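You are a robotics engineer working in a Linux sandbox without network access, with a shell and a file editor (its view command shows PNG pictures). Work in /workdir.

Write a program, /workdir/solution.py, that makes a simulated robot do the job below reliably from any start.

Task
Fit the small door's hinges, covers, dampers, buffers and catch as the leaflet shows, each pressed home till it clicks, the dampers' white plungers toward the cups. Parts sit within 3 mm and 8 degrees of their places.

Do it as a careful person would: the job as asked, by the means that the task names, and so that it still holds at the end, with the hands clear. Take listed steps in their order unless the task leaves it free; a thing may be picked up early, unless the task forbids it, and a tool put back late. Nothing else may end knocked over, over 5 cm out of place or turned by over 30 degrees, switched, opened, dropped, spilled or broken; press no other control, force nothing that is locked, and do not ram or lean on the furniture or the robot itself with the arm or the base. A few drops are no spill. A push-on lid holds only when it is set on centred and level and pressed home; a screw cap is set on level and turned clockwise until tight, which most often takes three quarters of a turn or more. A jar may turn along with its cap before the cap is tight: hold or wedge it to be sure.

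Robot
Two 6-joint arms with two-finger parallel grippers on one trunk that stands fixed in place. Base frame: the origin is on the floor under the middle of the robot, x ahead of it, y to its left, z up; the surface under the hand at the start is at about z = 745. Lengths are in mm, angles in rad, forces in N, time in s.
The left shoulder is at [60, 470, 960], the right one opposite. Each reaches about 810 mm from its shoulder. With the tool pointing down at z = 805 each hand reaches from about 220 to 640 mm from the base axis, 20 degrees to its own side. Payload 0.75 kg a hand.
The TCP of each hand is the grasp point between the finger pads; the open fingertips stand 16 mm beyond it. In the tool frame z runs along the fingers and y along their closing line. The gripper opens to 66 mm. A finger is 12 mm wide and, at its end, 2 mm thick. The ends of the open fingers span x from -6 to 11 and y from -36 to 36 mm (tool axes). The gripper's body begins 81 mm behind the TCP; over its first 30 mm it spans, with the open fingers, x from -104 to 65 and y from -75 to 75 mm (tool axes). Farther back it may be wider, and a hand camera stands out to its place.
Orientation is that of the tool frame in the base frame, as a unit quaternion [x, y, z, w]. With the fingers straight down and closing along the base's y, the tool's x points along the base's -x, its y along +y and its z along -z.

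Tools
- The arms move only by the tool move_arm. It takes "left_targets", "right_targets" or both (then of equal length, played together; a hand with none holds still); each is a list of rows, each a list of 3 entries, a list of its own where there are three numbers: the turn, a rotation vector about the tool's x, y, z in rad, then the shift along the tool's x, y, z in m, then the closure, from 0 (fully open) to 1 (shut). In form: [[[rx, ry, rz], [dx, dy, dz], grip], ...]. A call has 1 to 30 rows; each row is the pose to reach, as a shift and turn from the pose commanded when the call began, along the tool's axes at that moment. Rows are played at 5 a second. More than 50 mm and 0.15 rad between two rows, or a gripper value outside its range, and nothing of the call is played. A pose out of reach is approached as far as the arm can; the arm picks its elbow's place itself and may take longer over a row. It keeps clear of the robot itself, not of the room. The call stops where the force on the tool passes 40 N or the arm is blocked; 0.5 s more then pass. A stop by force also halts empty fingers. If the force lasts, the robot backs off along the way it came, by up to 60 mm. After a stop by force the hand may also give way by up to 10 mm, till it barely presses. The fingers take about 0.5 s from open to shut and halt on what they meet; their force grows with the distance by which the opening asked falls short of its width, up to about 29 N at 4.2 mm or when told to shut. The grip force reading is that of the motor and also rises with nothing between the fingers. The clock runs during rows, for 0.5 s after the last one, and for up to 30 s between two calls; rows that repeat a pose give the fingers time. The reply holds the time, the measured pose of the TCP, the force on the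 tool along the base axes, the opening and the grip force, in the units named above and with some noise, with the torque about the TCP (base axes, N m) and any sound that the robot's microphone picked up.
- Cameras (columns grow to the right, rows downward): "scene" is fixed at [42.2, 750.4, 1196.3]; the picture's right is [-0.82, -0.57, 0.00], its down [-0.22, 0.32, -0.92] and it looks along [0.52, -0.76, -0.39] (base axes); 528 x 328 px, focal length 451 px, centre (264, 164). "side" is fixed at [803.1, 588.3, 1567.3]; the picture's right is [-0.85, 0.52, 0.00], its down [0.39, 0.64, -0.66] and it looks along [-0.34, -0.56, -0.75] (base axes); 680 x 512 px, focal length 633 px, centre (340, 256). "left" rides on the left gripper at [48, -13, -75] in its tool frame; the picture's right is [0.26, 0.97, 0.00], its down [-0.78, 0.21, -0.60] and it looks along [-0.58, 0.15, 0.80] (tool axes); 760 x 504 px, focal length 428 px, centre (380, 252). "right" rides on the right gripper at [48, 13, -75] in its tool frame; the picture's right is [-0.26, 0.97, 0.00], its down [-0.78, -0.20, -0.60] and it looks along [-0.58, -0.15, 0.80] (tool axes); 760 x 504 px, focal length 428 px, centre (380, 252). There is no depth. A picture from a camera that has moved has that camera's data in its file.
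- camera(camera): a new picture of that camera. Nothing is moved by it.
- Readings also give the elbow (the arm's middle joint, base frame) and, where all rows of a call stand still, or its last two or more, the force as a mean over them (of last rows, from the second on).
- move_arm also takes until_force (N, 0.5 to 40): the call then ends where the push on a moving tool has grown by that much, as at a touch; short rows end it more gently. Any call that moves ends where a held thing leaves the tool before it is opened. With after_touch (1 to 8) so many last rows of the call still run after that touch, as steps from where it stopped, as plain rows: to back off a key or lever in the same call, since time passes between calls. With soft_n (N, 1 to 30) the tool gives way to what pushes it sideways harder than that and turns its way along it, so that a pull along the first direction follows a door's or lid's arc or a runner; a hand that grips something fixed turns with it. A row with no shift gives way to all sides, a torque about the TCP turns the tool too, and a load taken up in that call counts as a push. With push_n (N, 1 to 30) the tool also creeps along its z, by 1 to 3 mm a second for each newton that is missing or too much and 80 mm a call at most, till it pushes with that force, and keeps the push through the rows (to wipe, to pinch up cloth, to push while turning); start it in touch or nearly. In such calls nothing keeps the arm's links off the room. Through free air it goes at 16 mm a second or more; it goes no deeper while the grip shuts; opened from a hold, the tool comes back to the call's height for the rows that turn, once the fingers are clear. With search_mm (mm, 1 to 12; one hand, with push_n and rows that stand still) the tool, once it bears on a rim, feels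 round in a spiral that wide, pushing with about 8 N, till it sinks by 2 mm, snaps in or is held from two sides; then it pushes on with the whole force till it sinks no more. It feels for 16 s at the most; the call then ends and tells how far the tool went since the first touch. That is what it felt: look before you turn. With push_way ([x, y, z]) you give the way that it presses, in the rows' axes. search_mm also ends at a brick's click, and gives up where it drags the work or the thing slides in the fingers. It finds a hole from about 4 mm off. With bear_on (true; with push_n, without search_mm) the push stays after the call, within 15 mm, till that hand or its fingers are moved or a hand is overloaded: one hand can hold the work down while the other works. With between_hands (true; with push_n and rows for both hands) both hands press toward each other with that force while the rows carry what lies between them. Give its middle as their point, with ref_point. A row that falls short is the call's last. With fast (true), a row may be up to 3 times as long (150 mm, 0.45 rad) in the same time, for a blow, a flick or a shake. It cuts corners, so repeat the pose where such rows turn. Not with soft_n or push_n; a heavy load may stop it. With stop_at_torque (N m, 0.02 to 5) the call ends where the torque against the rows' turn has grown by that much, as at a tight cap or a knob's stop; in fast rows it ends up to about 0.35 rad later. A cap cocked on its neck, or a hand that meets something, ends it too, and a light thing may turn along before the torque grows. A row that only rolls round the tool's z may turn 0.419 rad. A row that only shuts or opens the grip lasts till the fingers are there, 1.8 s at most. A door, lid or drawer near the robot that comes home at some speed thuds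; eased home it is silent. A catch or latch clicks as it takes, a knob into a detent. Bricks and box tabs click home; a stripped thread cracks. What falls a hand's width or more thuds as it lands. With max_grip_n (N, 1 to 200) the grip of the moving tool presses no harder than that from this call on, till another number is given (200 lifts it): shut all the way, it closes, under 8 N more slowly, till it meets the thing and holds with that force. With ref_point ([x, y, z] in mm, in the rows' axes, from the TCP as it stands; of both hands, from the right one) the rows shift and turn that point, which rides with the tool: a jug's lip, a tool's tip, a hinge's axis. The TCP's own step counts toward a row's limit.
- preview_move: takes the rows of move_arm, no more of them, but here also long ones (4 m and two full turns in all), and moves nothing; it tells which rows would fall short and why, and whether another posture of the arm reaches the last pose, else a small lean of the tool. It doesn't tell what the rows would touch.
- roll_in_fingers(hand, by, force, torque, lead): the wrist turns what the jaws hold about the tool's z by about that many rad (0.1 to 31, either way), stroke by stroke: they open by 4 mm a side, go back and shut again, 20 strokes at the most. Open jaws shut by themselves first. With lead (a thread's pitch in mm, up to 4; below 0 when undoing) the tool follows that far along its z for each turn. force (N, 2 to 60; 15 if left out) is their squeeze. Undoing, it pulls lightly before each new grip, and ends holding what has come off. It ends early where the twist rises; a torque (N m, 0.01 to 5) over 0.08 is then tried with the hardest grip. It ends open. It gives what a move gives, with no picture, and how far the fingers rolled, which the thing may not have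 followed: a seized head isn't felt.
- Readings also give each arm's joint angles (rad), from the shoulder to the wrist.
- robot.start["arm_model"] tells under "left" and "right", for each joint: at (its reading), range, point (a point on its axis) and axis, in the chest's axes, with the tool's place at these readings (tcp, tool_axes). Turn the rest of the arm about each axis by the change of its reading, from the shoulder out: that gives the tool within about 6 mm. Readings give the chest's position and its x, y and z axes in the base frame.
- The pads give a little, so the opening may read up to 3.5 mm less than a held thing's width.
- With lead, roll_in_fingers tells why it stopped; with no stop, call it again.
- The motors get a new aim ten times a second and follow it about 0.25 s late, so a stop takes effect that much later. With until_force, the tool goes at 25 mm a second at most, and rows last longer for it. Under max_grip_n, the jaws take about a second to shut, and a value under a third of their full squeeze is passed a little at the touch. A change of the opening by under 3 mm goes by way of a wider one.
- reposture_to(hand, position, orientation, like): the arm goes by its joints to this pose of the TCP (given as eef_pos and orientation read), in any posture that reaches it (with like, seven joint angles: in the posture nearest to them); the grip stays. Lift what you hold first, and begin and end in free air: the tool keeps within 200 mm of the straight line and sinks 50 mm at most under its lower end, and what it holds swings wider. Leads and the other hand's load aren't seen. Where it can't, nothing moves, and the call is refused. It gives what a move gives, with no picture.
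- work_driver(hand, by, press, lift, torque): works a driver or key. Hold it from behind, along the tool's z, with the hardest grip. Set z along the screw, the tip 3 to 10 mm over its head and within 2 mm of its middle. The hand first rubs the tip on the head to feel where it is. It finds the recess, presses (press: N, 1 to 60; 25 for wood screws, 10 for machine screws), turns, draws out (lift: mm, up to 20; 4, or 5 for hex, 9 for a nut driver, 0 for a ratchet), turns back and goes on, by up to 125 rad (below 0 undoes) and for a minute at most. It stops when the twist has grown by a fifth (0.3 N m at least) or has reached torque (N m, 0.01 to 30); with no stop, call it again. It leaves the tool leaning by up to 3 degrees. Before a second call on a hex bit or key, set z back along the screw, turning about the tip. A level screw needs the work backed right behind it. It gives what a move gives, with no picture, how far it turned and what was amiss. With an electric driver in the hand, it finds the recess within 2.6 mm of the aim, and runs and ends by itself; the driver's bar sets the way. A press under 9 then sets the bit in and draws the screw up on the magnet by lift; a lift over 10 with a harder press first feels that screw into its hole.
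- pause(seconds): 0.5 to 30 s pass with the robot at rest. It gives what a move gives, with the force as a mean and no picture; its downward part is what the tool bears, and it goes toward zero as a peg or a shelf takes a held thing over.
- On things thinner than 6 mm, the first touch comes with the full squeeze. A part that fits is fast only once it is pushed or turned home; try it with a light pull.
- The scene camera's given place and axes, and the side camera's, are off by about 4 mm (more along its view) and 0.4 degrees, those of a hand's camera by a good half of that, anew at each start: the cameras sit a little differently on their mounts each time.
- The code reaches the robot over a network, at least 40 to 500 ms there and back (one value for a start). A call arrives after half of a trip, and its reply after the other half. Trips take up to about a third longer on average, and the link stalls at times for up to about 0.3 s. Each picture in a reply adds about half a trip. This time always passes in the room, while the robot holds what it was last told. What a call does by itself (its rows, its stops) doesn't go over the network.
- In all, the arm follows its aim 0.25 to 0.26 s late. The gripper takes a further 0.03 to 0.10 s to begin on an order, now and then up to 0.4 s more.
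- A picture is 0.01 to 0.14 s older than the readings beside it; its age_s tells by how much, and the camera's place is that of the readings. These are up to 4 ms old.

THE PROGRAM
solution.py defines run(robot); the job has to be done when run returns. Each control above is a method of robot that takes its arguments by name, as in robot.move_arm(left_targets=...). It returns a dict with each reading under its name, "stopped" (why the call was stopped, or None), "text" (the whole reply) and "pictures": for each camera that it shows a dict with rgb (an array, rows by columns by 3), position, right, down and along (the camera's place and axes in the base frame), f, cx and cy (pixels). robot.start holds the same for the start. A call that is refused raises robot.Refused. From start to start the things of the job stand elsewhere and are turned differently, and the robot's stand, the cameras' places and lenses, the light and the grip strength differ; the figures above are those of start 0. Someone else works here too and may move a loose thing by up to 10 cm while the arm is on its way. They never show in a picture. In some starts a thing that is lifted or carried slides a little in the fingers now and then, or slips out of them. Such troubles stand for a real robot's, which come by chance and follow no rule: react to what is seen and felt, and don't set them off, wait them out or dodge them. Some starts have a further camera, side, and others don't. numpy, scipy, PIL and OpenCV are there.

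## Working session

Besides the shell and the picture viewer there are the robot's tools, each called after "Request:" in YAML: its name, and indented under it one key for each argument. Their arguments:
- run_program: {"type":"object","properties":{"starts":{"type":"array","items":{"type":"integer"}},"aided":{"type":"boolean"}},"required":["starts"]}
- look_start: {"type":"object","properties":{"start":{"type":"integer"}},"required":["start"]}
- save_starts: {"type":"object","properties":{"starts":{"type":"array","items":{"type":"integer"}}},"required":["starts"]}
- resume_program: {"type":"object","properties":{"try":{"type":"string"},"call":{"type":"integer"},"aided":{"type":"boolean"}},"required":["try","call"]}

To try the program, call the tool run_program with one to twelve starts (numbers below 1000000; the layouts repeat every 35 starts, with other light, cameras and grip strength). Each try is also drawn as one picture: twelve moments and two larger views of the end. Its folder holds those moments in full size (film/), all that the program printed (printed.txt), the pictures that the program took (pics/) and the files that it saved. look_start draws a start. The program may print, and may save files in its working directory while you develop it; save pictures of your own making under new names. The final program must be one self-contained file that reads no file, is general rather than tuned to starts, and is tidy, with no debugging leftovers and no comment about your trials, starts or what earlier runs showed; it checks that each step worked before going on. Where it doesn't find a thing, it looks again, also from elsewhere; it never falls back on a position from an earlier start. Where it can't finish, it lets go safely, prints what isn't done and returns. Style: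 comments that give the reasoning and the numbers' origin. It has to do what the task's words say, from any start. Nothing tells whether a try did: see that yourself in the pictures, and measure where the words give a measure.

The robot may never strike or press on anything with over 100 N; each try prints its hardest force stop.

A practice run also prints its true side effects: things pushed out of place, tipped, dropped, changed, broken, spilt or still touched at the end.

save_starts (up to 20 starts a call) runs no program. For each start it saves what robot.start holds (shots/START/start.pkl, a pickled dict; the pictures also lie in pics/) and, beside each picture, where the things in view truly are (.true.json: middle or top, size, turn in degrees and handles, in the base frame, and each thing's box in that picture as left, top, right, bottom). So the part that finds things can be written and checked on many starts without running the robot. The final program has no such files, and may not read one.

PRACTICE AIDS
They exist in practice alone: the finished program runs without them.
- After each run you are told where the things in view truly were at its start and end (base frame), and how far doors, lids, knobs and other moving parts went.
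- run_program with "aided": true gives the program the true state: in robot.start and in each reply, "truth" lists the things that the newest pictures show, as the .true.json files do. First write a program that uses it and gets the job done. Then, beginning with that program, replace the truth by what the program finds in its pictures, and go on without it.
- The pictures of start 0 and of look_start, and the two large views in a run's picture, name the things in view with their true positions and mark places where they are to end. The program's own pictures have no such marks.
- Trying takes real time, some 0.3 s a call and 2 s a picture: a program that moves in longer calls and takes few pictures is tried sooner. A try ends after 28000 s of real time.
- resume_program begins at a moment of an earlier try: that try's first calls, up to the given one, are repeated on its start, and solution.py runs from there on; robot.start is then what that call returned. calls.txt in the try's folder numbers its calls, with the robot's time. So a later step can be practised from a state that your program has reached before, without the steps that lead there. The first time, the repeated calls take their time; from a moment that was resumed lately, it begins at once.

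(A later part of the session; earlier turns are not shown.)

```bash
cd /workdir; cat dev/exp2.py dev/dbg.py dev/lib.py dev/tp.py dev/tp2.py dev/ed.py dev/show.sh
```

```text
from dbg import *
def run(robot):
    sys.stdout=open('log.txt','w',1)
    c=Job(robot,find_jig(robot.start['pictures'])); s=which(robot); D=door(s); print('layout',s); V=[]; label('survey')
    for a in c.arms: c.park(a)
    for a in c.arms:
        for x,y,roll in ((-120,80,30),(-120,200,30),(-60,300,30),(-40,360,0),(-60,400,-30),(-160,240,-30)):
            t=np.array([x,a.side*y,-25.]); T=np.array([a.sighting(upright(lean,a.bearing(t),-a.side*roll),t,360,215) for lean in (-20,-10,0,10,20,30)])
            c.travel(a,T[np.argmax(a.room(a.solve(T))>.03)]); V.append(c.look(a))
    for t in truth(s):
        if t['name'] in KINDS:
            k=KINDS[t['name']]; p=np.array(t['centre'])-D
            if k is COVER: c.parts.append(Part(k,shift(17,np.sign(p[1])*245,-9.8))); continue
            W=sorted([v for v in V if v.usable(v.project(p))],key=lambda v:norm(v.pose[:3,3]-p))[:4]; f=search(k,W,p,.5*k.radius+3)
            c.parts.append(Part(k,f.pose if f else shift(p-k.middle)))
    last=None
    while 1:
        todo=[t for t in c.undone() if t.tries<8 and not (t.kind in(COVER,DAMPER) and any(u.kind is HINGE and u.pose[1,3]==t.pose[1,3] for u in c.undone()))]
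        if not todo: break
        seat=todo[0]
        if seat is not last: c.setbacks=0
        last=seat; label(f'{seat.name[4:]} {seat.tries}'); c.fill(seat); dump()
    c.free_hands()
    for a in c.arms: c.park(a)
    label('end'); print('UNDONE',[t.name for t in c.undone()])
from lib import *
import traceback
KINDS={'press-in hinge':HINGE,'hinge damper':DAMPER,'door buffer':BUFFER,'magnet catch':CATCH,'cup cover':COVER}
def which(robot):
    p=robot.start['left_eef_pos']+robot.start['right_eef_pos']
    return int(np.argmin([np.abs(np.array(start(s)['left_eef_pos']+start(s)['right_eef_pos'])-p).sum() for s in range(35)]))
LOG=dict(n=0,L=[],label='',calls=0,F=[],S=[])
def note(s,what,*k):
    if what=='look':
        arm,view,matched,share=k
        e=untwist(inv(arm.camera(arm.joints)[0])@view.pose); n=LOG['n']; view.n=n
        print('  look',n,LOG['label'],arm.name,int(matched),round(share,2),'res',np.degrees(e[:3]),e[3:])
        cv2.imwrite(f'v{n:03d}.png',view.rgb[...,::-1],[cv2.IMWRITE_PNG_COMPRESSION,1])
        LOG['L'].append(dict(n=n,h=arm.name,label=LOG['label'],pose=view.pose,doubt=view.doubt,f=view.focal,opening=arm.opening,lens=arm.lens,joints=arm.joints,located=view.located,matched=matched,share=share,
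           tools={a.name:(a.tool(),a.opening,a.hold) for a in getattr(s,'arms',[])},parts=[(p.kind.name,p.pose) for p in s.parts])); LOG['n']+=1
        pickle.dump(LOG['L'],open('views.pkl','wb'))
    elif what=='lower':
        a,left,e,tilt=k; print('     low %.1f'%left,e[:2],np.degrees(tilt).round(1),'F',np.round(a.force,1),'u',((a.aim-a.joints)*1000).round().astype(int))
    elif what=='press':
        a,f,sank=k; print('     prs %.1f sank %.2f'%(f,sank),'F',np.round(a.force,1),'at',apply(a.tool()@a.hold,np.zeros(3)) if a.load else apply(a.tool(),NIP),a.opening)
    else: print(' *',what,*[fmt(x) if getattr(x,'shape',0)==(4,4) else x for x in k])
Cell.note=note
_call=Cell.call
def call(s,name,**kw):
    r=_call(s,name,**kw); LOG['calls']+=1
    extra=[l for l in r['text'].split('\n') if not l.startswith(('left_','right_','time_s','chest','stops so far')) and 'mean force' not in l and 'joints allow' not in l]
    if extra or r['stopped']: print('   >>',extra or r['stopped'])
    return r
Cell.call=call
_looks=Cell.looks
def looks(s,arms,without=None):
    cam=s.robot.camera
    class R:
        def __getattr__(self,k): return getattr(robot,k)
        def camera(self,**kw):
            r=cam(**kw)
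            if 'heard' in r['text']: print('   >> CAMERA',r['text'])
            return r
    robot=s.robot; s.robot=R()
    try: return _looks(s,arms,without)
    finally: s.robot=robot
Cell.looks=looks
_follow=Arm.follow
def follow(a,path,*k,**kw):
    q0=a.joints; r=_follow(a,path,*k,**kw); LOG['F'].append((a.name,LOG['label'],q0,np.array(path),a.joints,a.load is not None)); pickle.dump(LOG['F'],open('follow.pkl','wb')); return r
Arm.follow=follow
_play=Arm.play
def play(a,aims,*k):
    q0,a0=a.joints,a.aim; r=_play(a,aims,*k); LOG['S'].append((a.name,LOG['label'],len(aims),q0,a0,a.aim,a.joints,np.array(a.force),a.cell.reply['time_s'])); return r
Arm.play=play
def dump(): pickle.dump(LOG['S'],open('steps.pkl','wb'))
def label(t): LOG['label']=t; print('==',t,'calls',LOG['calls'],'cpu',round(time.process_time()))
def fmt(T): e=untwist(T); return f'{e[3:]} deg {np.degrees(e[:3]).round(1)}'
import glob,sys
_src=''.join(open(f).read() for f in sorted(glob.glob('/workdir/src/[a-y]_*.py')))
import linecache; linecache.cache['SOL']=(len(_src),None,_src.splitlines(True),'SOL')
exec(compile(_src,'SOL','exec'))
np.set_printoptions(precision=2,suppress=True,linewidth=170)
import pickle,json,time,os
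sys.path.insert(0,'/workdir'); from mont import mont
def start(s): return pickle.load(open(f'/workdir/shots/{s%35}/start.pkl','rb'))
def truth(s):
    th={}
    for f in glob.glob(f'/workdir/shots/{s%35}/pics/*.true.json'):
        for t in json.load(open(f))['things']: th[(t['name'],tuple(t['centre']))]=t
    return list(th.values())
def door(s):
    c=np.mean([t['centre'] for t in truth(s) if t['name']=='cup cover'],0); return np.array([c[0]-17,c[1],776.])
def draw(v,items,sc=1,col=(255,0,0),blockers=()):
    im=cv2.resize(v.rgb,None,fx=sc,fy=sc,interpolation=cv2.INTER_CUBIC)
    for shape,T in items:
        for p in (v.samples(shape,T,blockers)[1]+.5)*sc-.5: cv2.circle(im,tuple(int(a) for a in p*16),10 if sc<2 else 14,col,-1,cv2.LINE_AA,4)
    return im[...,::-1].copy()
def save(name,ims,cols,sc=1): cv2.imwrite(f'/workdir/v/{name}.png',mont(ims,cols,sc))
def rundir(r): return glob.glob("/workdir/runs/%03d_start%s"%(tuple(r) if isinstance(r,tuple) else (r,"*")))[0]
def views(r,sel=None):
    V=[]
    for d in pickle.load(open(rundir(r)+'/views.pkl','rb')):
        if sel is not None and not (sel(d) if callable(sel) else d['n'] in sel): continue
        v=View(dict(rgb=cv2.imread(rundir(r)+f"/v{d['n']:03d}.png")[...,::-1].copy(),f=d['f'],cx=380,cy=252,along=Z,right=X,position=Z))
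        v.pose,v.doubt,v.d,v.located=d['pose'],d['doubt'],d,d['located']; v.paint(v.free,finger_shape(d['opening']),inv(d['lens']),0,7); V.append(v)
    return V
def overlay(v):
    im=draw(v,[(JIG,inv(v.pose))]); im[v.free==0]//=2; im[v.free==0,1]+=60; cv2.putText(im,f"{v.d['n']} {v.d['label']}",(4,22),0,.8,(0,0,255),2); return im
RUNS=[(8,s) for s in(1,2,3,4,6,9,11,17,20,23,25,28)]+[(7,5)]
def crop(v,p,r,size=160,items=(),blockers=()):
    Q=apply(inv(v.pose),np.array(p,float)); c=v.pixels(Q); sc=size/2/(r*v.focal/Q[2]); M=np.array([[sc,0,size/2-sc*c[0]],[0,sc,size/2-sc*c[1]]])
    im=cv2.warpAffine(v.rgb[...,::-1],M,(size,size),flags=cv2.INTER_CUBIC)
    for sh,T in items:
        for q in v.samples(sh,T,blockers)[1]: cv2.circle(im,tuple(int(a*16) for a in M@np.r_[q,1]),10,(0,0,255),-1,cv2.LINE_AA,4)
    return im
def closeups(kind):
    for r in RUNS:
        V=views(r,lambda d:d['label'].startswith(kind))
        for i in range(0,len(V),3):
            a=V[i].d['label'].split(); yield r,V[i:i+3],np.array(a[1:4],float),float(a[4]),float(a[5])
from dbg import *
class R:
    def __init__(s,n): s.start=start(n)
def offline(n):
    Cell.note=lambda *k:None
    c=Job(R(n),shift(door(n))); D=door(n)
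    return c
if __name__=='__main__':
    c=offline(7)
    for k,T in ((HINGE,pose(turn(Z,50)@turn(Y,-21),[-170,-230,-5])),(BUFFER,pose(turn(Y,180),[-100,330,-9.5])),(DAMPER,pose(turn(X,90),[-120,400,-18.8])),(DAMPER,pose(turn(X,180),[-120,400,-17.8])),(CATCH,pose(turn(Y,180),[-100,400,-22]))):
        p=Part(k,T); c.parts=[p]; seat=[S.pose for S in seats() if S.kind is k][0]
        for i in range(3):
            t=time.time(); m=c.plan(p,seat)
            if not m: print(k.name,None); break
            p.pose=m.target@inv(GRASPS[k].tools[m.grasp]); print(k.name,m.arm.name,round(m.cost,1),m.seating,angle(m.source[:3,2],-Z).round(),angle(m.target[:3,2],-Z).round(),GRASPS[k].widths[m.grasp],p.pose[2,:3],p.pose[:3,3],round(time.time()-t,1))
            if m.seating: break
from tp import *
KN={k.name:k for k in KINDS.values()}
def layout(s):
    c=offline(s); f=sorted(glob.glob(f'/workdir/dev/poses_*_{s}.pkl'))[0]
    c.parts=[Part(KN[k],T) for k,T,d in pickle.load(open(f,'rb'))]; return c
LAY=sorted({int(f.split('_')[-1][:-4]) for f in glob.glob('/workdir/dev/poses_*.pkl')})
def simulate(c,s):
    txt=f'{s:2d} x{c.jig[0,3]:.0f}:'
    for seat in c.seats:
        k=seat.kind; txt+=' '+k.name[:3]
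        for i in range(4):
            P=[p for p in c.parts if p.kind is k and not p.fast]; M=[c.plan(p,seat.pose) for p in P]
            j=np.argmin([m.cost if m else 1e3 for m in M]); p,m=P[j],M[j]
            if not m: txt+=' FAIL%s up%s'%(p.middle.round(),p.pose[2,:3].round(1)); p.pose=seat.pose; p.fast=True; break
            if i==0: txt+=' %.0f'%m.cost
            txt+=m.arm.name[0]; p.pose=m.target@inv(GRASPS[k].tools[m.grasp])
            if m.seating: p.fast=True; break
        else: txt+=' LOOP'; p.pose=seat.pose; p.fast=True
    return txt
if __name__=='__main__':
    for s in LAY[int(sys.argv[1])::2]:
        t=time.time(); print(simulate(layout(s),s),round(time.time()-t),flush=True)
def sub(path,a,b):
    path='/workdir/src/'+path; s=open(path).read(); assert s.count(a)==1,(path,a,s.count(a)); open(path,'w').write(s.replace(a,b))
def between(path,a,b,new):
    path='/workdir/src/'+path; s=open(path).read(); i=s.index(a); j=s.index(b,i) if b else len(s); open(path,'w').write(s[:i]+new+s[j:])
#!/bin/bash
# show.sh run start [more filter]
grep -v -E "^ +(low|prs|look)|last look|\* firm|\* closed|${3:-zzzz}" /workdir/runs/$1_start$2/log.txt | sed 's/np.float64//g; s/ calls [0-9]* cpu [0-9]*//; s/  */ /g; s/\[ /[/g' | cut -c1-170
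```

View /workdir/start0/pics/000_side.png

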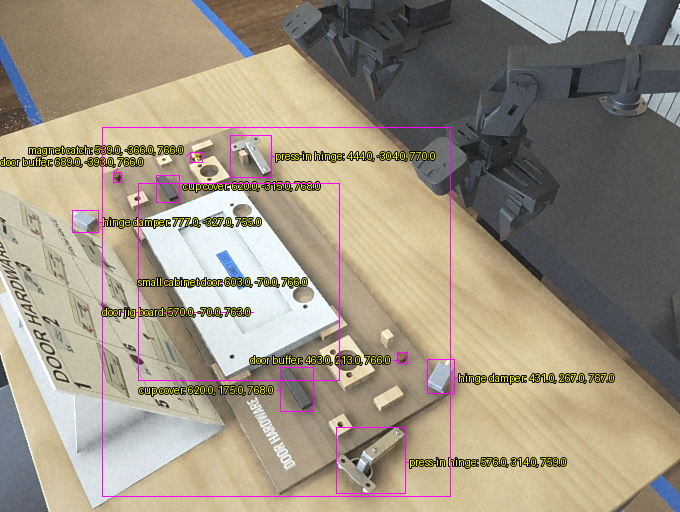

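```bash
cd /workdir/dev; export OMP_NUM_THREADS=1; cp -r ../src ../src_v4; (time python3 tp2.py 0 > /tmp/tp0.txt) 2>/tmp/t0 & (python3 tp2.py 1 > /tmp/tp1.txt); wait; cat /tmp/tp0.txt /tmp/tp1.txt | sort -n; cat /tmp/t0; head -30 ../summ.txt | cut -c1-260
```

```text
 0 x603: hin 2l hin 2r cov 2l cov 1r dam 0l dam FAIL[ 174. -257.  -20.] up[-0. -0.  1.] buf 4l buf 2r cat 4r 5
 1 x553: hin 0l hin 0r cov 1l cov 1r dam 7ll dam 0r buf 1l buf 1r cat 3r 6
 2 x553: hin 1l hin 7lr cov 1l cov 1r dam 0l dam 0r buf 10rl buf 17lrr cat 3r 7
 3 x553: hin 1l hin 0r cov 2l cov 1r dam 0l dam 0r buf 9rl buf FAIL[-202.  324.  -21.] up[ 0.1  0.  -1. ] cat 4r 8
 4 x553: hin 4r hin 0r cov 3l cov 1r dam 0l dam 1r buf 2l buf FAIL[-138. -110.  -10.] up[-0.  0.  1.] cat FAIL[ 156. -231.  -21.] up[-0. -0. -1.] 5
 5 x553: hin 7lr hin FAIL[-189.  -35.  -13.] up[0.3 0.7 0.6] cov 1r cov 8lr dam 4r dam FAIL[ -4. 389. -23.] up[ 0.  -0.1 -1. ] buf 4l buf 11rr cat 2r 6
 6 x553: hin 1l hin 11rr cov 1l cov 1r dam 1r dam FAIL[-188.  248.  -18.] up[ 0. -1. -0.] buf 2l buf 1r cat 2r 5
 7 x553: hin 7rl hin 0r cov 1l cov 1r dam 0l dam 0r buf 2l buf 1r cat 4r 5
 8 x603: hin 7ll hin 1r cov 1l cov 1r dam 1l dam 1r buf 3l buf 2r cat FAIL[ -18. -353.  -10.] up[-0. -0.  1.] 10
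 9 x553: hin 7ll hin 0r cov 2l cov 1r dam 0l dam 0r buf 2l buf 1r cat 20rrr 9
11 x553: hin 0l hin 0r cov 1l cov 1r dam 1l dam 2r buf 2l buf 1r cat 3r 3
12 x553: hin 1l hin 0r cov 1l cov 1r dam 8rl dam FAIL[ -3. 394. -20.] up[-0.   0.1 -1. ] buf 1l buf 1r cat 4r 6
17 x553: hin 0l hin 8rr cov 1l cov 1r dam 0l dam FAIL[  39. -407.  -20.] up[ 0. -0. -1.] buf 2l buf 1r cat 9rr 7
19 x553: hin 1l hin 15rrr cov 1l cov 1r dam 0l dam 1r buf 1l buf 2r cat 10l 5
20 x603: hin 1l hin FAIL[ 128. -324.  -17.] up[0.3 0.5 0.8] cov 4l cov 3r dam 9rl dam 12lr buf 1l buf 5r cat 10rl 12
23 x553: hin 1l hin 1r cov 2l cov 1r dam 0l dam 1r buf 2l buf 1r cat 4r 5
25 x553: hin 0l hin 0r cov 3l cov 1r dam 0l dam 0r buf 2l buf 5r cat 4r 5
28 x553: hin 6rl hin 9lr cov 2l cov 1r dam 2l dam 0r buf 1l buf 2r cat FAIL[ -74. -248.  -10.] up[-0.8 -0.   0.5] 4
29 x553: hin 1l hin 0r cov 1l cov 1r dam 0l dam 0r buf 2l buf 1r cat 2r 4
34 x553: hin 0l hin 8rr cov 1l cov 1r dam 0l dam 0r buf 2l buf 1r cat 4r 5

real	1m2.906s
user	1m1.774s
sys	0m0.674s
== 0 ['scene', 'right', 'left', 'side'] [358.5, 216.4, 1012.3] [346.2, -74.6, 1034.6] [-0.0, -0.1, 960.1] [60.0, 470.0, 0.0] [451, 428, 428, 633]
    cup cover [620.0, -315.0, 768.0] [68.0, 17.0, 7.0] -90.0 0 [764.0, 771.0] 
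    cup cover [620.0, 175.0, 768.0] [68.0, 17.0, 7.0] -90.0 0 [764.0, 771.0] 
    door buffer [463.0, 213.0, 766.0] [14.0, 13.0, 18.0] -119.0 0 [757.0, 774.0] 
    door buffer [689.0, -393.0, 766.0] [14.0, 13.0, 18.0] 123.0 0 [757.0, 774.0] 
    door jig board [570.0, -70.0, 763.0] [720.0, 280.0, 37.0] -90.0 0 [745.0, 782.0] 
    hinge damper [431.0, 267.0, 767.0] [24.0, 52.0, 21.0] 117.0 0 [757.0, 778.0] 
    hinge damper [777.0, -327.0, 755.0] [24.0, 52.0, 21.0] -155.0 0 [745.0, 766.0] 
    magnet catch [539.0, -366.0, 766.0] [21.0, 20.0, 19.0] -172.0 61 [749.0, 782.0] 
    press-in hinge [444.0, -304.0, 770.0] [62.0, 96.0, 40.0] -179.0 21 [735.0, 806.0] 
    press-in hinge [576.0, 314.0, 759.0] [62.0, 96.0, 40.0] -77.0 21 [723.0, 794.0] 
    small cabinet door [603.0, -70.0, 766.0] [360.0, 190.0, 19.0] -90.0 0 [757.0, 776.0] 
== 1 ['scene', 'right', 'left', 'side'] [298.1, 191.9, 1089.2] [283.8, -59.9, 1053.9] [-0.0, -0.0, 960.1] [60.0, 470.0, 0.0] [451, 428, 428, 537]
    cup cover [570.0, -265.0, 768.0] [68.0, 17.0, 7.0] -90.0 0 [764.0, 771.0] 
    cup cover [570.0, 225.0, 768.0] [68.0, 17.0, 7.0] -90.0 0 [764.0, 771.0] 
    door buffer [498.0, 327.0, 766.0] [14.0, 13.0, 18.0] 148.0 0 [757.0, 774.0] 
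    door buffer [640.0, -353.0, 766.0] [14.0, 13.0, 18.0] 151.0 0 [757.0, 774.0] 
    door jig board [520.0, -20.0, 763.0] [720.0, 280.0, 37.0] -90.0 0 [745.0, 782.0] 
    hinge damper [369.0, 28.0, 767.0] [24.0, 52.0, 21.0] -87.0 53 [740.0, 794.0] 
    hinge damper [627.0, -295.0, 770.0] [24.0, 52.0, 21.0] -33.0 8 [756.0, 784.0] 
    magnet catch [444.0, -395.0, 754.0] [21.0, 20.0, 19.0] 14.0 61 [737.0, 770.0] 
    press-in hinge [378.0, -253.0, 767.0] [62.0, 96.0, 40.0] -161.0 31 [725.0, 808.0] 
    press-in hinge [572.0, 416.0, 759.0] [62.0, 96.0, 40.0] -163.0 21 [723.0, 794.0] 
    small cabinet door [553.0, -20.0, 766.0] [360.0, 190.0, 19.0] -90.0 0 [757.0, 776.0] 
== 2 ['scene', 'right', 'left', 'side'] [422.4, 274.9, 1007.3] [339.3, -103.3, 1034.0] [-0.2, -0.1, 960.0] [60.0, 470.0, 0.0] [451, 428, 428, 650]
    cup cover [570.0, -315.0, 768.0] [68.0, 17.0, 7.0] -90.0 0 [764.0, 771.0] 
    cup cover [570.0, 175.0, 768.0] [68.0, 17.0, 7.0] -90.0 0 [764.0, 771.0] 
    door buffer [427.0, -461.0, 754.0] [14.0, 13.0, 18.0] 125.0 0 [745.0, 763.0] 
    door buffer [533.0, 156.0, 764.0] [14.0, 13.0, 18.0] 88.0 90 [754.0, 773.0] 
    door jig board [520.0, -70.0, 763.0] [720.0, 280.0, 37.0] -90.0 0 [745.0, 782.0] 
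```

```bash
cd /workdir/runs; for d in 020_start*; do echo "$d: $(python3 - $d <<'E'
import sys,re
o=''
for l in open(sys.argv[1]+'/log.txt'):
    if l.startswith('=='):
        w=l.split(); 
        if w[-5]=='0': o+='\n   '+' '.join(x[:3] for x in w[1:-5])+':'
        o+=' |'
    elif '* inserted' in l: o+=' '+('S' if 'snap' in l else 'h' if 'True' in l else 'x')+('P' if 'pop' in l else '')
    elif '* poked' in l: o+=' k'+('S' if 'snap' in l else '')
    elif '>>' in l and 'pop' in l: o+=' POP'
    elif 'SETBACK' in l: o+=' !'+l.split('SETBACK')[1].strip().replace('the ','')[:14]
    elif 'RESULT' in l and 'True' in l: o+=' ok'
print('; '.join(x.strip() for x in o.split('\n') if 'cup' in x[:12] or 'cov' in x[:12] or 'dam' in x[:12])[:700])
E
)"; done
```

```text
020_start0: lef cov: | S ok; rig cov: | S ok; lef dam: | S ok; rig dam: | !no way to take | !no way to take | !no way to take | !no way to take | !no way to take | !no way to take | !no way to take | !no way to take
020_start12: lef cov: | S ok; rig cov: | S ok; lef dam: | | S ok; rig dam: | !no way to take | !no way to take | !no way to take | !no way to take | !no way to take | !no way to take | !no way to take | !no way to take
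020_start19: lef cov: | S ok; rig cov: | S POP | kS ok | k | !fingers missed | POP S ok | k ok; lef dam: | S ok; rig dam: | !damper is not  | !no damper is i | !no damper is i | !no damper is i | !no damper is i | !no damper is i | !no damper is i | !no damper is i
020_start2: lef cov: | S POP | kS ok | k | !no way to take | !no way to take | !no way to take | !no way to take | !no way to take | !no way to take; lef dam: | S ok
020_start28: lef cov: | h h h | kS ok; rig cov: | S POP | kS ok | k ok; lef dam: | !damper has sli | | | x x x x x !damper does no | x x x x x !damper does no | x x x x x !damper does no | x x x x x !damper does no | x x x x x !damper does no; rig dam: | | x x x x x !damper does no | x x x x !damper does no | x x x x x !damper does no | x x x x x !damper does no | x x x x x !damper does no | x x S ok
020_start3: lef cov: | S ok; rig cov: | S ok; lef dam: | S ok; rig dam: | S ok
020_start34: lef cov: | S ok; rig cov: | S ok; lef dam: | S ok; rig dam: | S ok
020_start4: lef cov: | S POP | kS ok | k | !no way to take | !no way to take | !no way to take | !no way to take | !no way to take | !no way to take; rig cov: | h h h | k | k | h h h | k | k | h h h | S ok; lef dam: | x S ok; rig dam: | | S ok
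020_start5: lef cov: | h h h | kS | !no way to take | !no way to take | !no way to take | !no way to take | !no way to take | !no way to take; lef dam: | | x S ok
020_start6: lef cov: | S POP | k ok | k ok; lef dam: | S ok
020_start7: lef cov: | S ok; rig cov: | S ok; lef dam: | S ok; rig dam: | S ok
020_start8: lef cov: | S ok; rig cov: | S ok; lef dam: | S ok; rig dam: | S ok
```

```bash
cd /workdir/runs; grep -B14 -A3 -m1 "pop" 020_start19/log.txt | cut -c1-150; echo; grep -B12 -A3 -m1 "pop" 020_start6/log.txt | cut -c1-150; echo; grep -c pop 020_start*/log.txt | tr '\n' ' '; ls 020_start6 | head -20; grep -n -i -m3 "pop" 020_start6/calls.txt | cut -c1-300
```

```text
     low 1.5 [-0.72 -0.91] [ 0.3 -0.2 -0.2] F [-1.2 -0.6  1.9] u [-2 22  6  3 -3 -2]
     low -1.0 [-0.54 -0.1 ] [-0.2 -0.1  0.1] F [1.6 1.1 0.2] u [-1 21  6  3 -3  2]
     low -1.1 [-0.3  -0.41] [-0.1  0.   0.1] F [-1.4 -1.9  0. ] u [ 2 21  5 -2 -3  1]
     low 1.4 [-0.3  -0.41] [-0.1  0.   0.1] F [-1.4 -1.9  0. ] u [ 2 21  5 -2 -3  1]
     low 1.4 [-0.3  -0.51] [-0.1  0.   0.1] F [-1.9 -1.   1.2] u [ 2 22  5 -3 -3  1]
     low 1.4 [-0.3  -0.51] [-0.1  0.   0.1] F [-1.6 -1.2  0.7] u [ 2 22  5 -3 -3  1]
     low 1.0 [ 0.11 -0.7 ] [0.2 0.2 0.1] F [0.5 0.6 0.7] u [ 1 20  6 -3 -3  2]
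     low 1.5 [-0.78 -0.4 ] [ 0.1 -0.   0.1] F [-0.1 -0.7  0.2] u [ 2 21  6  3  3  2]
     low 1.4 [0.55 0.44] [-0.2  0.4  0.2] F [0.7 0.4 0.2] u [ 2 21  4  2 -3  2]
     low 1.4 [0.06 0.43] [-0.2  0.1  0.2] F [-1.5 -0.6  0.5] u [-2 20  5  3  3 -1]
     low 1.3 [0.48 0.51] [-0.4  0.3  0.2] F [ 0.2 -0.2  1.6] u [-1 22  2 -3 -3  1]
   >> ['heard: snap']
     low 0.6 [-0.18 -0.27] [ 0.2  0.4 -0.2] F [-3.3 -1.5 -1.9] u [ 0 22  4 -3  3  0]
 * inserted cover 0 True {'snap'} [-0.19 -0.27  0.64] deg [-0.2 -0.4  0.2]
   >> ['heard: pop']
  look 54 right cover 0 right 170 0.82 res [-0.01 -0.03  0.01] [-0.18 -0.02 -0.01]
  look 55 right cover 0 left 191 0.93 res [-0.02  0.04  0.02] [ 0.22  0.06 -0.08]
 * RESULT cover False {'pop', 'snap'} [0.9  0.66] [-0.52 -0.36  1.56] deg [-2.9 -0.1  1. ]

 * firm [0.91 0.81] [0.01 0.05 0.46] deg [0.2 0.1 0.3]
     low 4.8 [-1.24  0.63] [-0.2 -0.1 -0.2] F [-4.2  3.5 -1.1] u [ 1 -1  1 -2 -2  2]
     low 5.3 [-0.35 -0.22] [ 0.   0.2 -0.2] F [0.4 0.5 1.8] u [ 2 20  5 -2 -3  2]
     low 2.8 [-0.13  0.09] [ 0.   0.2 -0.2] F [-0.3  0.4  1. ] u [ 2 20  4 -3 -3  2]
     low 1.1 [-0.27  0.37] [ 0.   0.  -0.2] F [-0.5  0.7  1. ] u [ 2 18  5 -1 -3  2]
     low 0.8 [-0.28  0.19] [0.  0.2 0.4] F [-1.5  0.4  0.9] u [ 2 18  5 -3 -2  2]
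     low 0.6 [ 0.67 -0.54] [0.2 0.4 0.3] F [-0.7  1.2  1.5] u [ 2 17  6 -3 -3 -2]
     low -1.2 [-0.29 -0.17] [ 0.2  0.  -0. ] F [-1.2  0.6  1.2] u [ 2 16  3 -3  3 -2]
     low 1.3 [-0.29 -0.17] [ 0.2  0.  -0. ] F [-1.2  0.6  1.2] u [ 2 16  3 -3  3 -2]
   >> ['heard: snap']
     low 1.1 [-0.26  0.04] [ 0.1 -0.1 -0.2] F [-0.2 -1.6  0.4] u [ 2 17  6  3 -3  1]
 * inserted cover 0 True {'snap'} [ 0.26 -0.05  1.08] deg [ 0.1 -0.1  0.2]
   >> ['heard: pop']
   >> ['heard: snap']
  look 31 left cover 0 left 186 0.93 res [ 0.   -0.02  0.02] [-0.04 -0.07 -0.02]
  look 32 left cover 0 right 247 0.92 res [ 0.03 -0.01  0.02] [ 0.01 -0.16 -0.06]

020_start0/log.txt:4 020_start12/log.txt:0 020_start19/log.txt:3 020_start2/log.txt:2 020_start28/log.txt:2 020_start3/log.txt:2 020_start34/log.txt:0 020_start4/log.txt:2 020_start5/log.txt:0 020_start6/log.txt:4 020_start7/log.txt:0 020_start8/log.txt:0 calls.txt
film
film.png
follow.pkl
log.txt
pics
printed.txt
solution.py
steps.pkl
v000.png
v001.png
v002.png
v003.png
v004.png
v005.png
v006.png
v007.png
v008.png
v009.png
v010.png
```

```bash
cd /workdir/runs; grep -h CAMERA 020*/log.txt | head -3; python3 - <<'E'
import glob,re,numpy as np
d={}
for f in glob.glob('020*/log.txt'):
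    for l in open(f):
        if '* closed' in l:
            w=l.split(); d.setdefault(float(w[3]),[]).append(round(float(w[2])-float(w[3]),1))
for k,v in d.items(): print(k,len(v),np.percentile(v,[0,5,50,95,100]))
S=[]
for f in glob.glob('020*/log.txt'):
    if '28' in f: continue
    for l in open(f):
        m=re.match(r'  look (\d+) .* (left|right) (\d+) ([\d.]+) res',l)
        if m and int(m[1])>14: S.append((int(m[3]),float(m[4])))
S=np.array(S); print(len(S),np.percentile(S[:,0],[0,1,5,50]),np.percentile(S[:,1],[0,1,5,10,25,50]))
H={}
for f in glob.glob('020*/log.txt'):
    for l in open(f):
        m=re.match(r' \* hold (\w+) \[([^\]]*)\] \[([^\]]*)\]',l)
        if m:
            a=np.nan_to_num(np.array(m[2].split(),float));b=np.array(m[3].split(),float); H.setdefault((m[1],len(a)),[]).append((round(float(a@b/max(b.sum(),1)),2),f[9:11].strip('/')))
for k,v in sorted(H.items()): v.sort(); print(k,len(v),v[:5],v[len(v)//2][0])
E
```

```text
17.7 28 [-0.7 -0.7 -0.5 -0.4 -0.4]
16.8 26 [-16.8    -1.075  -0.85   -0.6    -0.5  ]
52.0 2 [-1.2  -1.19 -1.1  -1.01 -1.  ]
24.4 32 [-1.  -1.  -0.7 -0.6  1. ]
13.5 50 [-1.7 -1.4 -1.3 -1.2 -1. ]
20.5 9 [-1.2 -1.2 -1.1 -1.1 -1.1]
1243 [  0.    0.    6.1 123. ] [0.   0.05 0.54 0.64 0.78 0.85]
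('buffer', 1) 33 [(0.59, '5'), (0.71, '0'), (0.73, '0'), (0.73, '0'), (0.82, '0')] 0.9
('buffer', 2) 55 [(0.48, '5'), (0.59, '28'), (0.62, '28'), (0.63, '28'), (0.63, '28')] 0.84
('catch', 1) 1 [(0.82, '0')] 0.82
('catch', 2) 9 [(0.8, '12'), (0.81, '6'), (0.83, '0'), (0.83, '0'), (0.83, '0')] 0.83
('cover', 2) 35 [(0.72, '8'), (0.8, '28'), (0.81, '4'), (0.82, '8'), (0.83, '34')] 0.87
('damper', 1) 17 [(0.49, '28'), (0.72, '28'), (0.86, '5'), (0.87, '28'), (0.88, '28')] 0.9
('damper', 2) 74 [(0.35, '28'), (0.38, '28'), (0.44, '28'), (0.65, '28'), (0.67, '8')] 0.81
('hinge', 1) 7 [(0.6, '19'), (0.6, '7'), (0.63, '5'), (0.66, '19'), (0.71, '28')] 0.66
('hinge', 2) 21 [(0.48, '7'), (0.55, '28'), (0.57, '12'), (0.57, '8'), (0.59, '7')] 0.62
```

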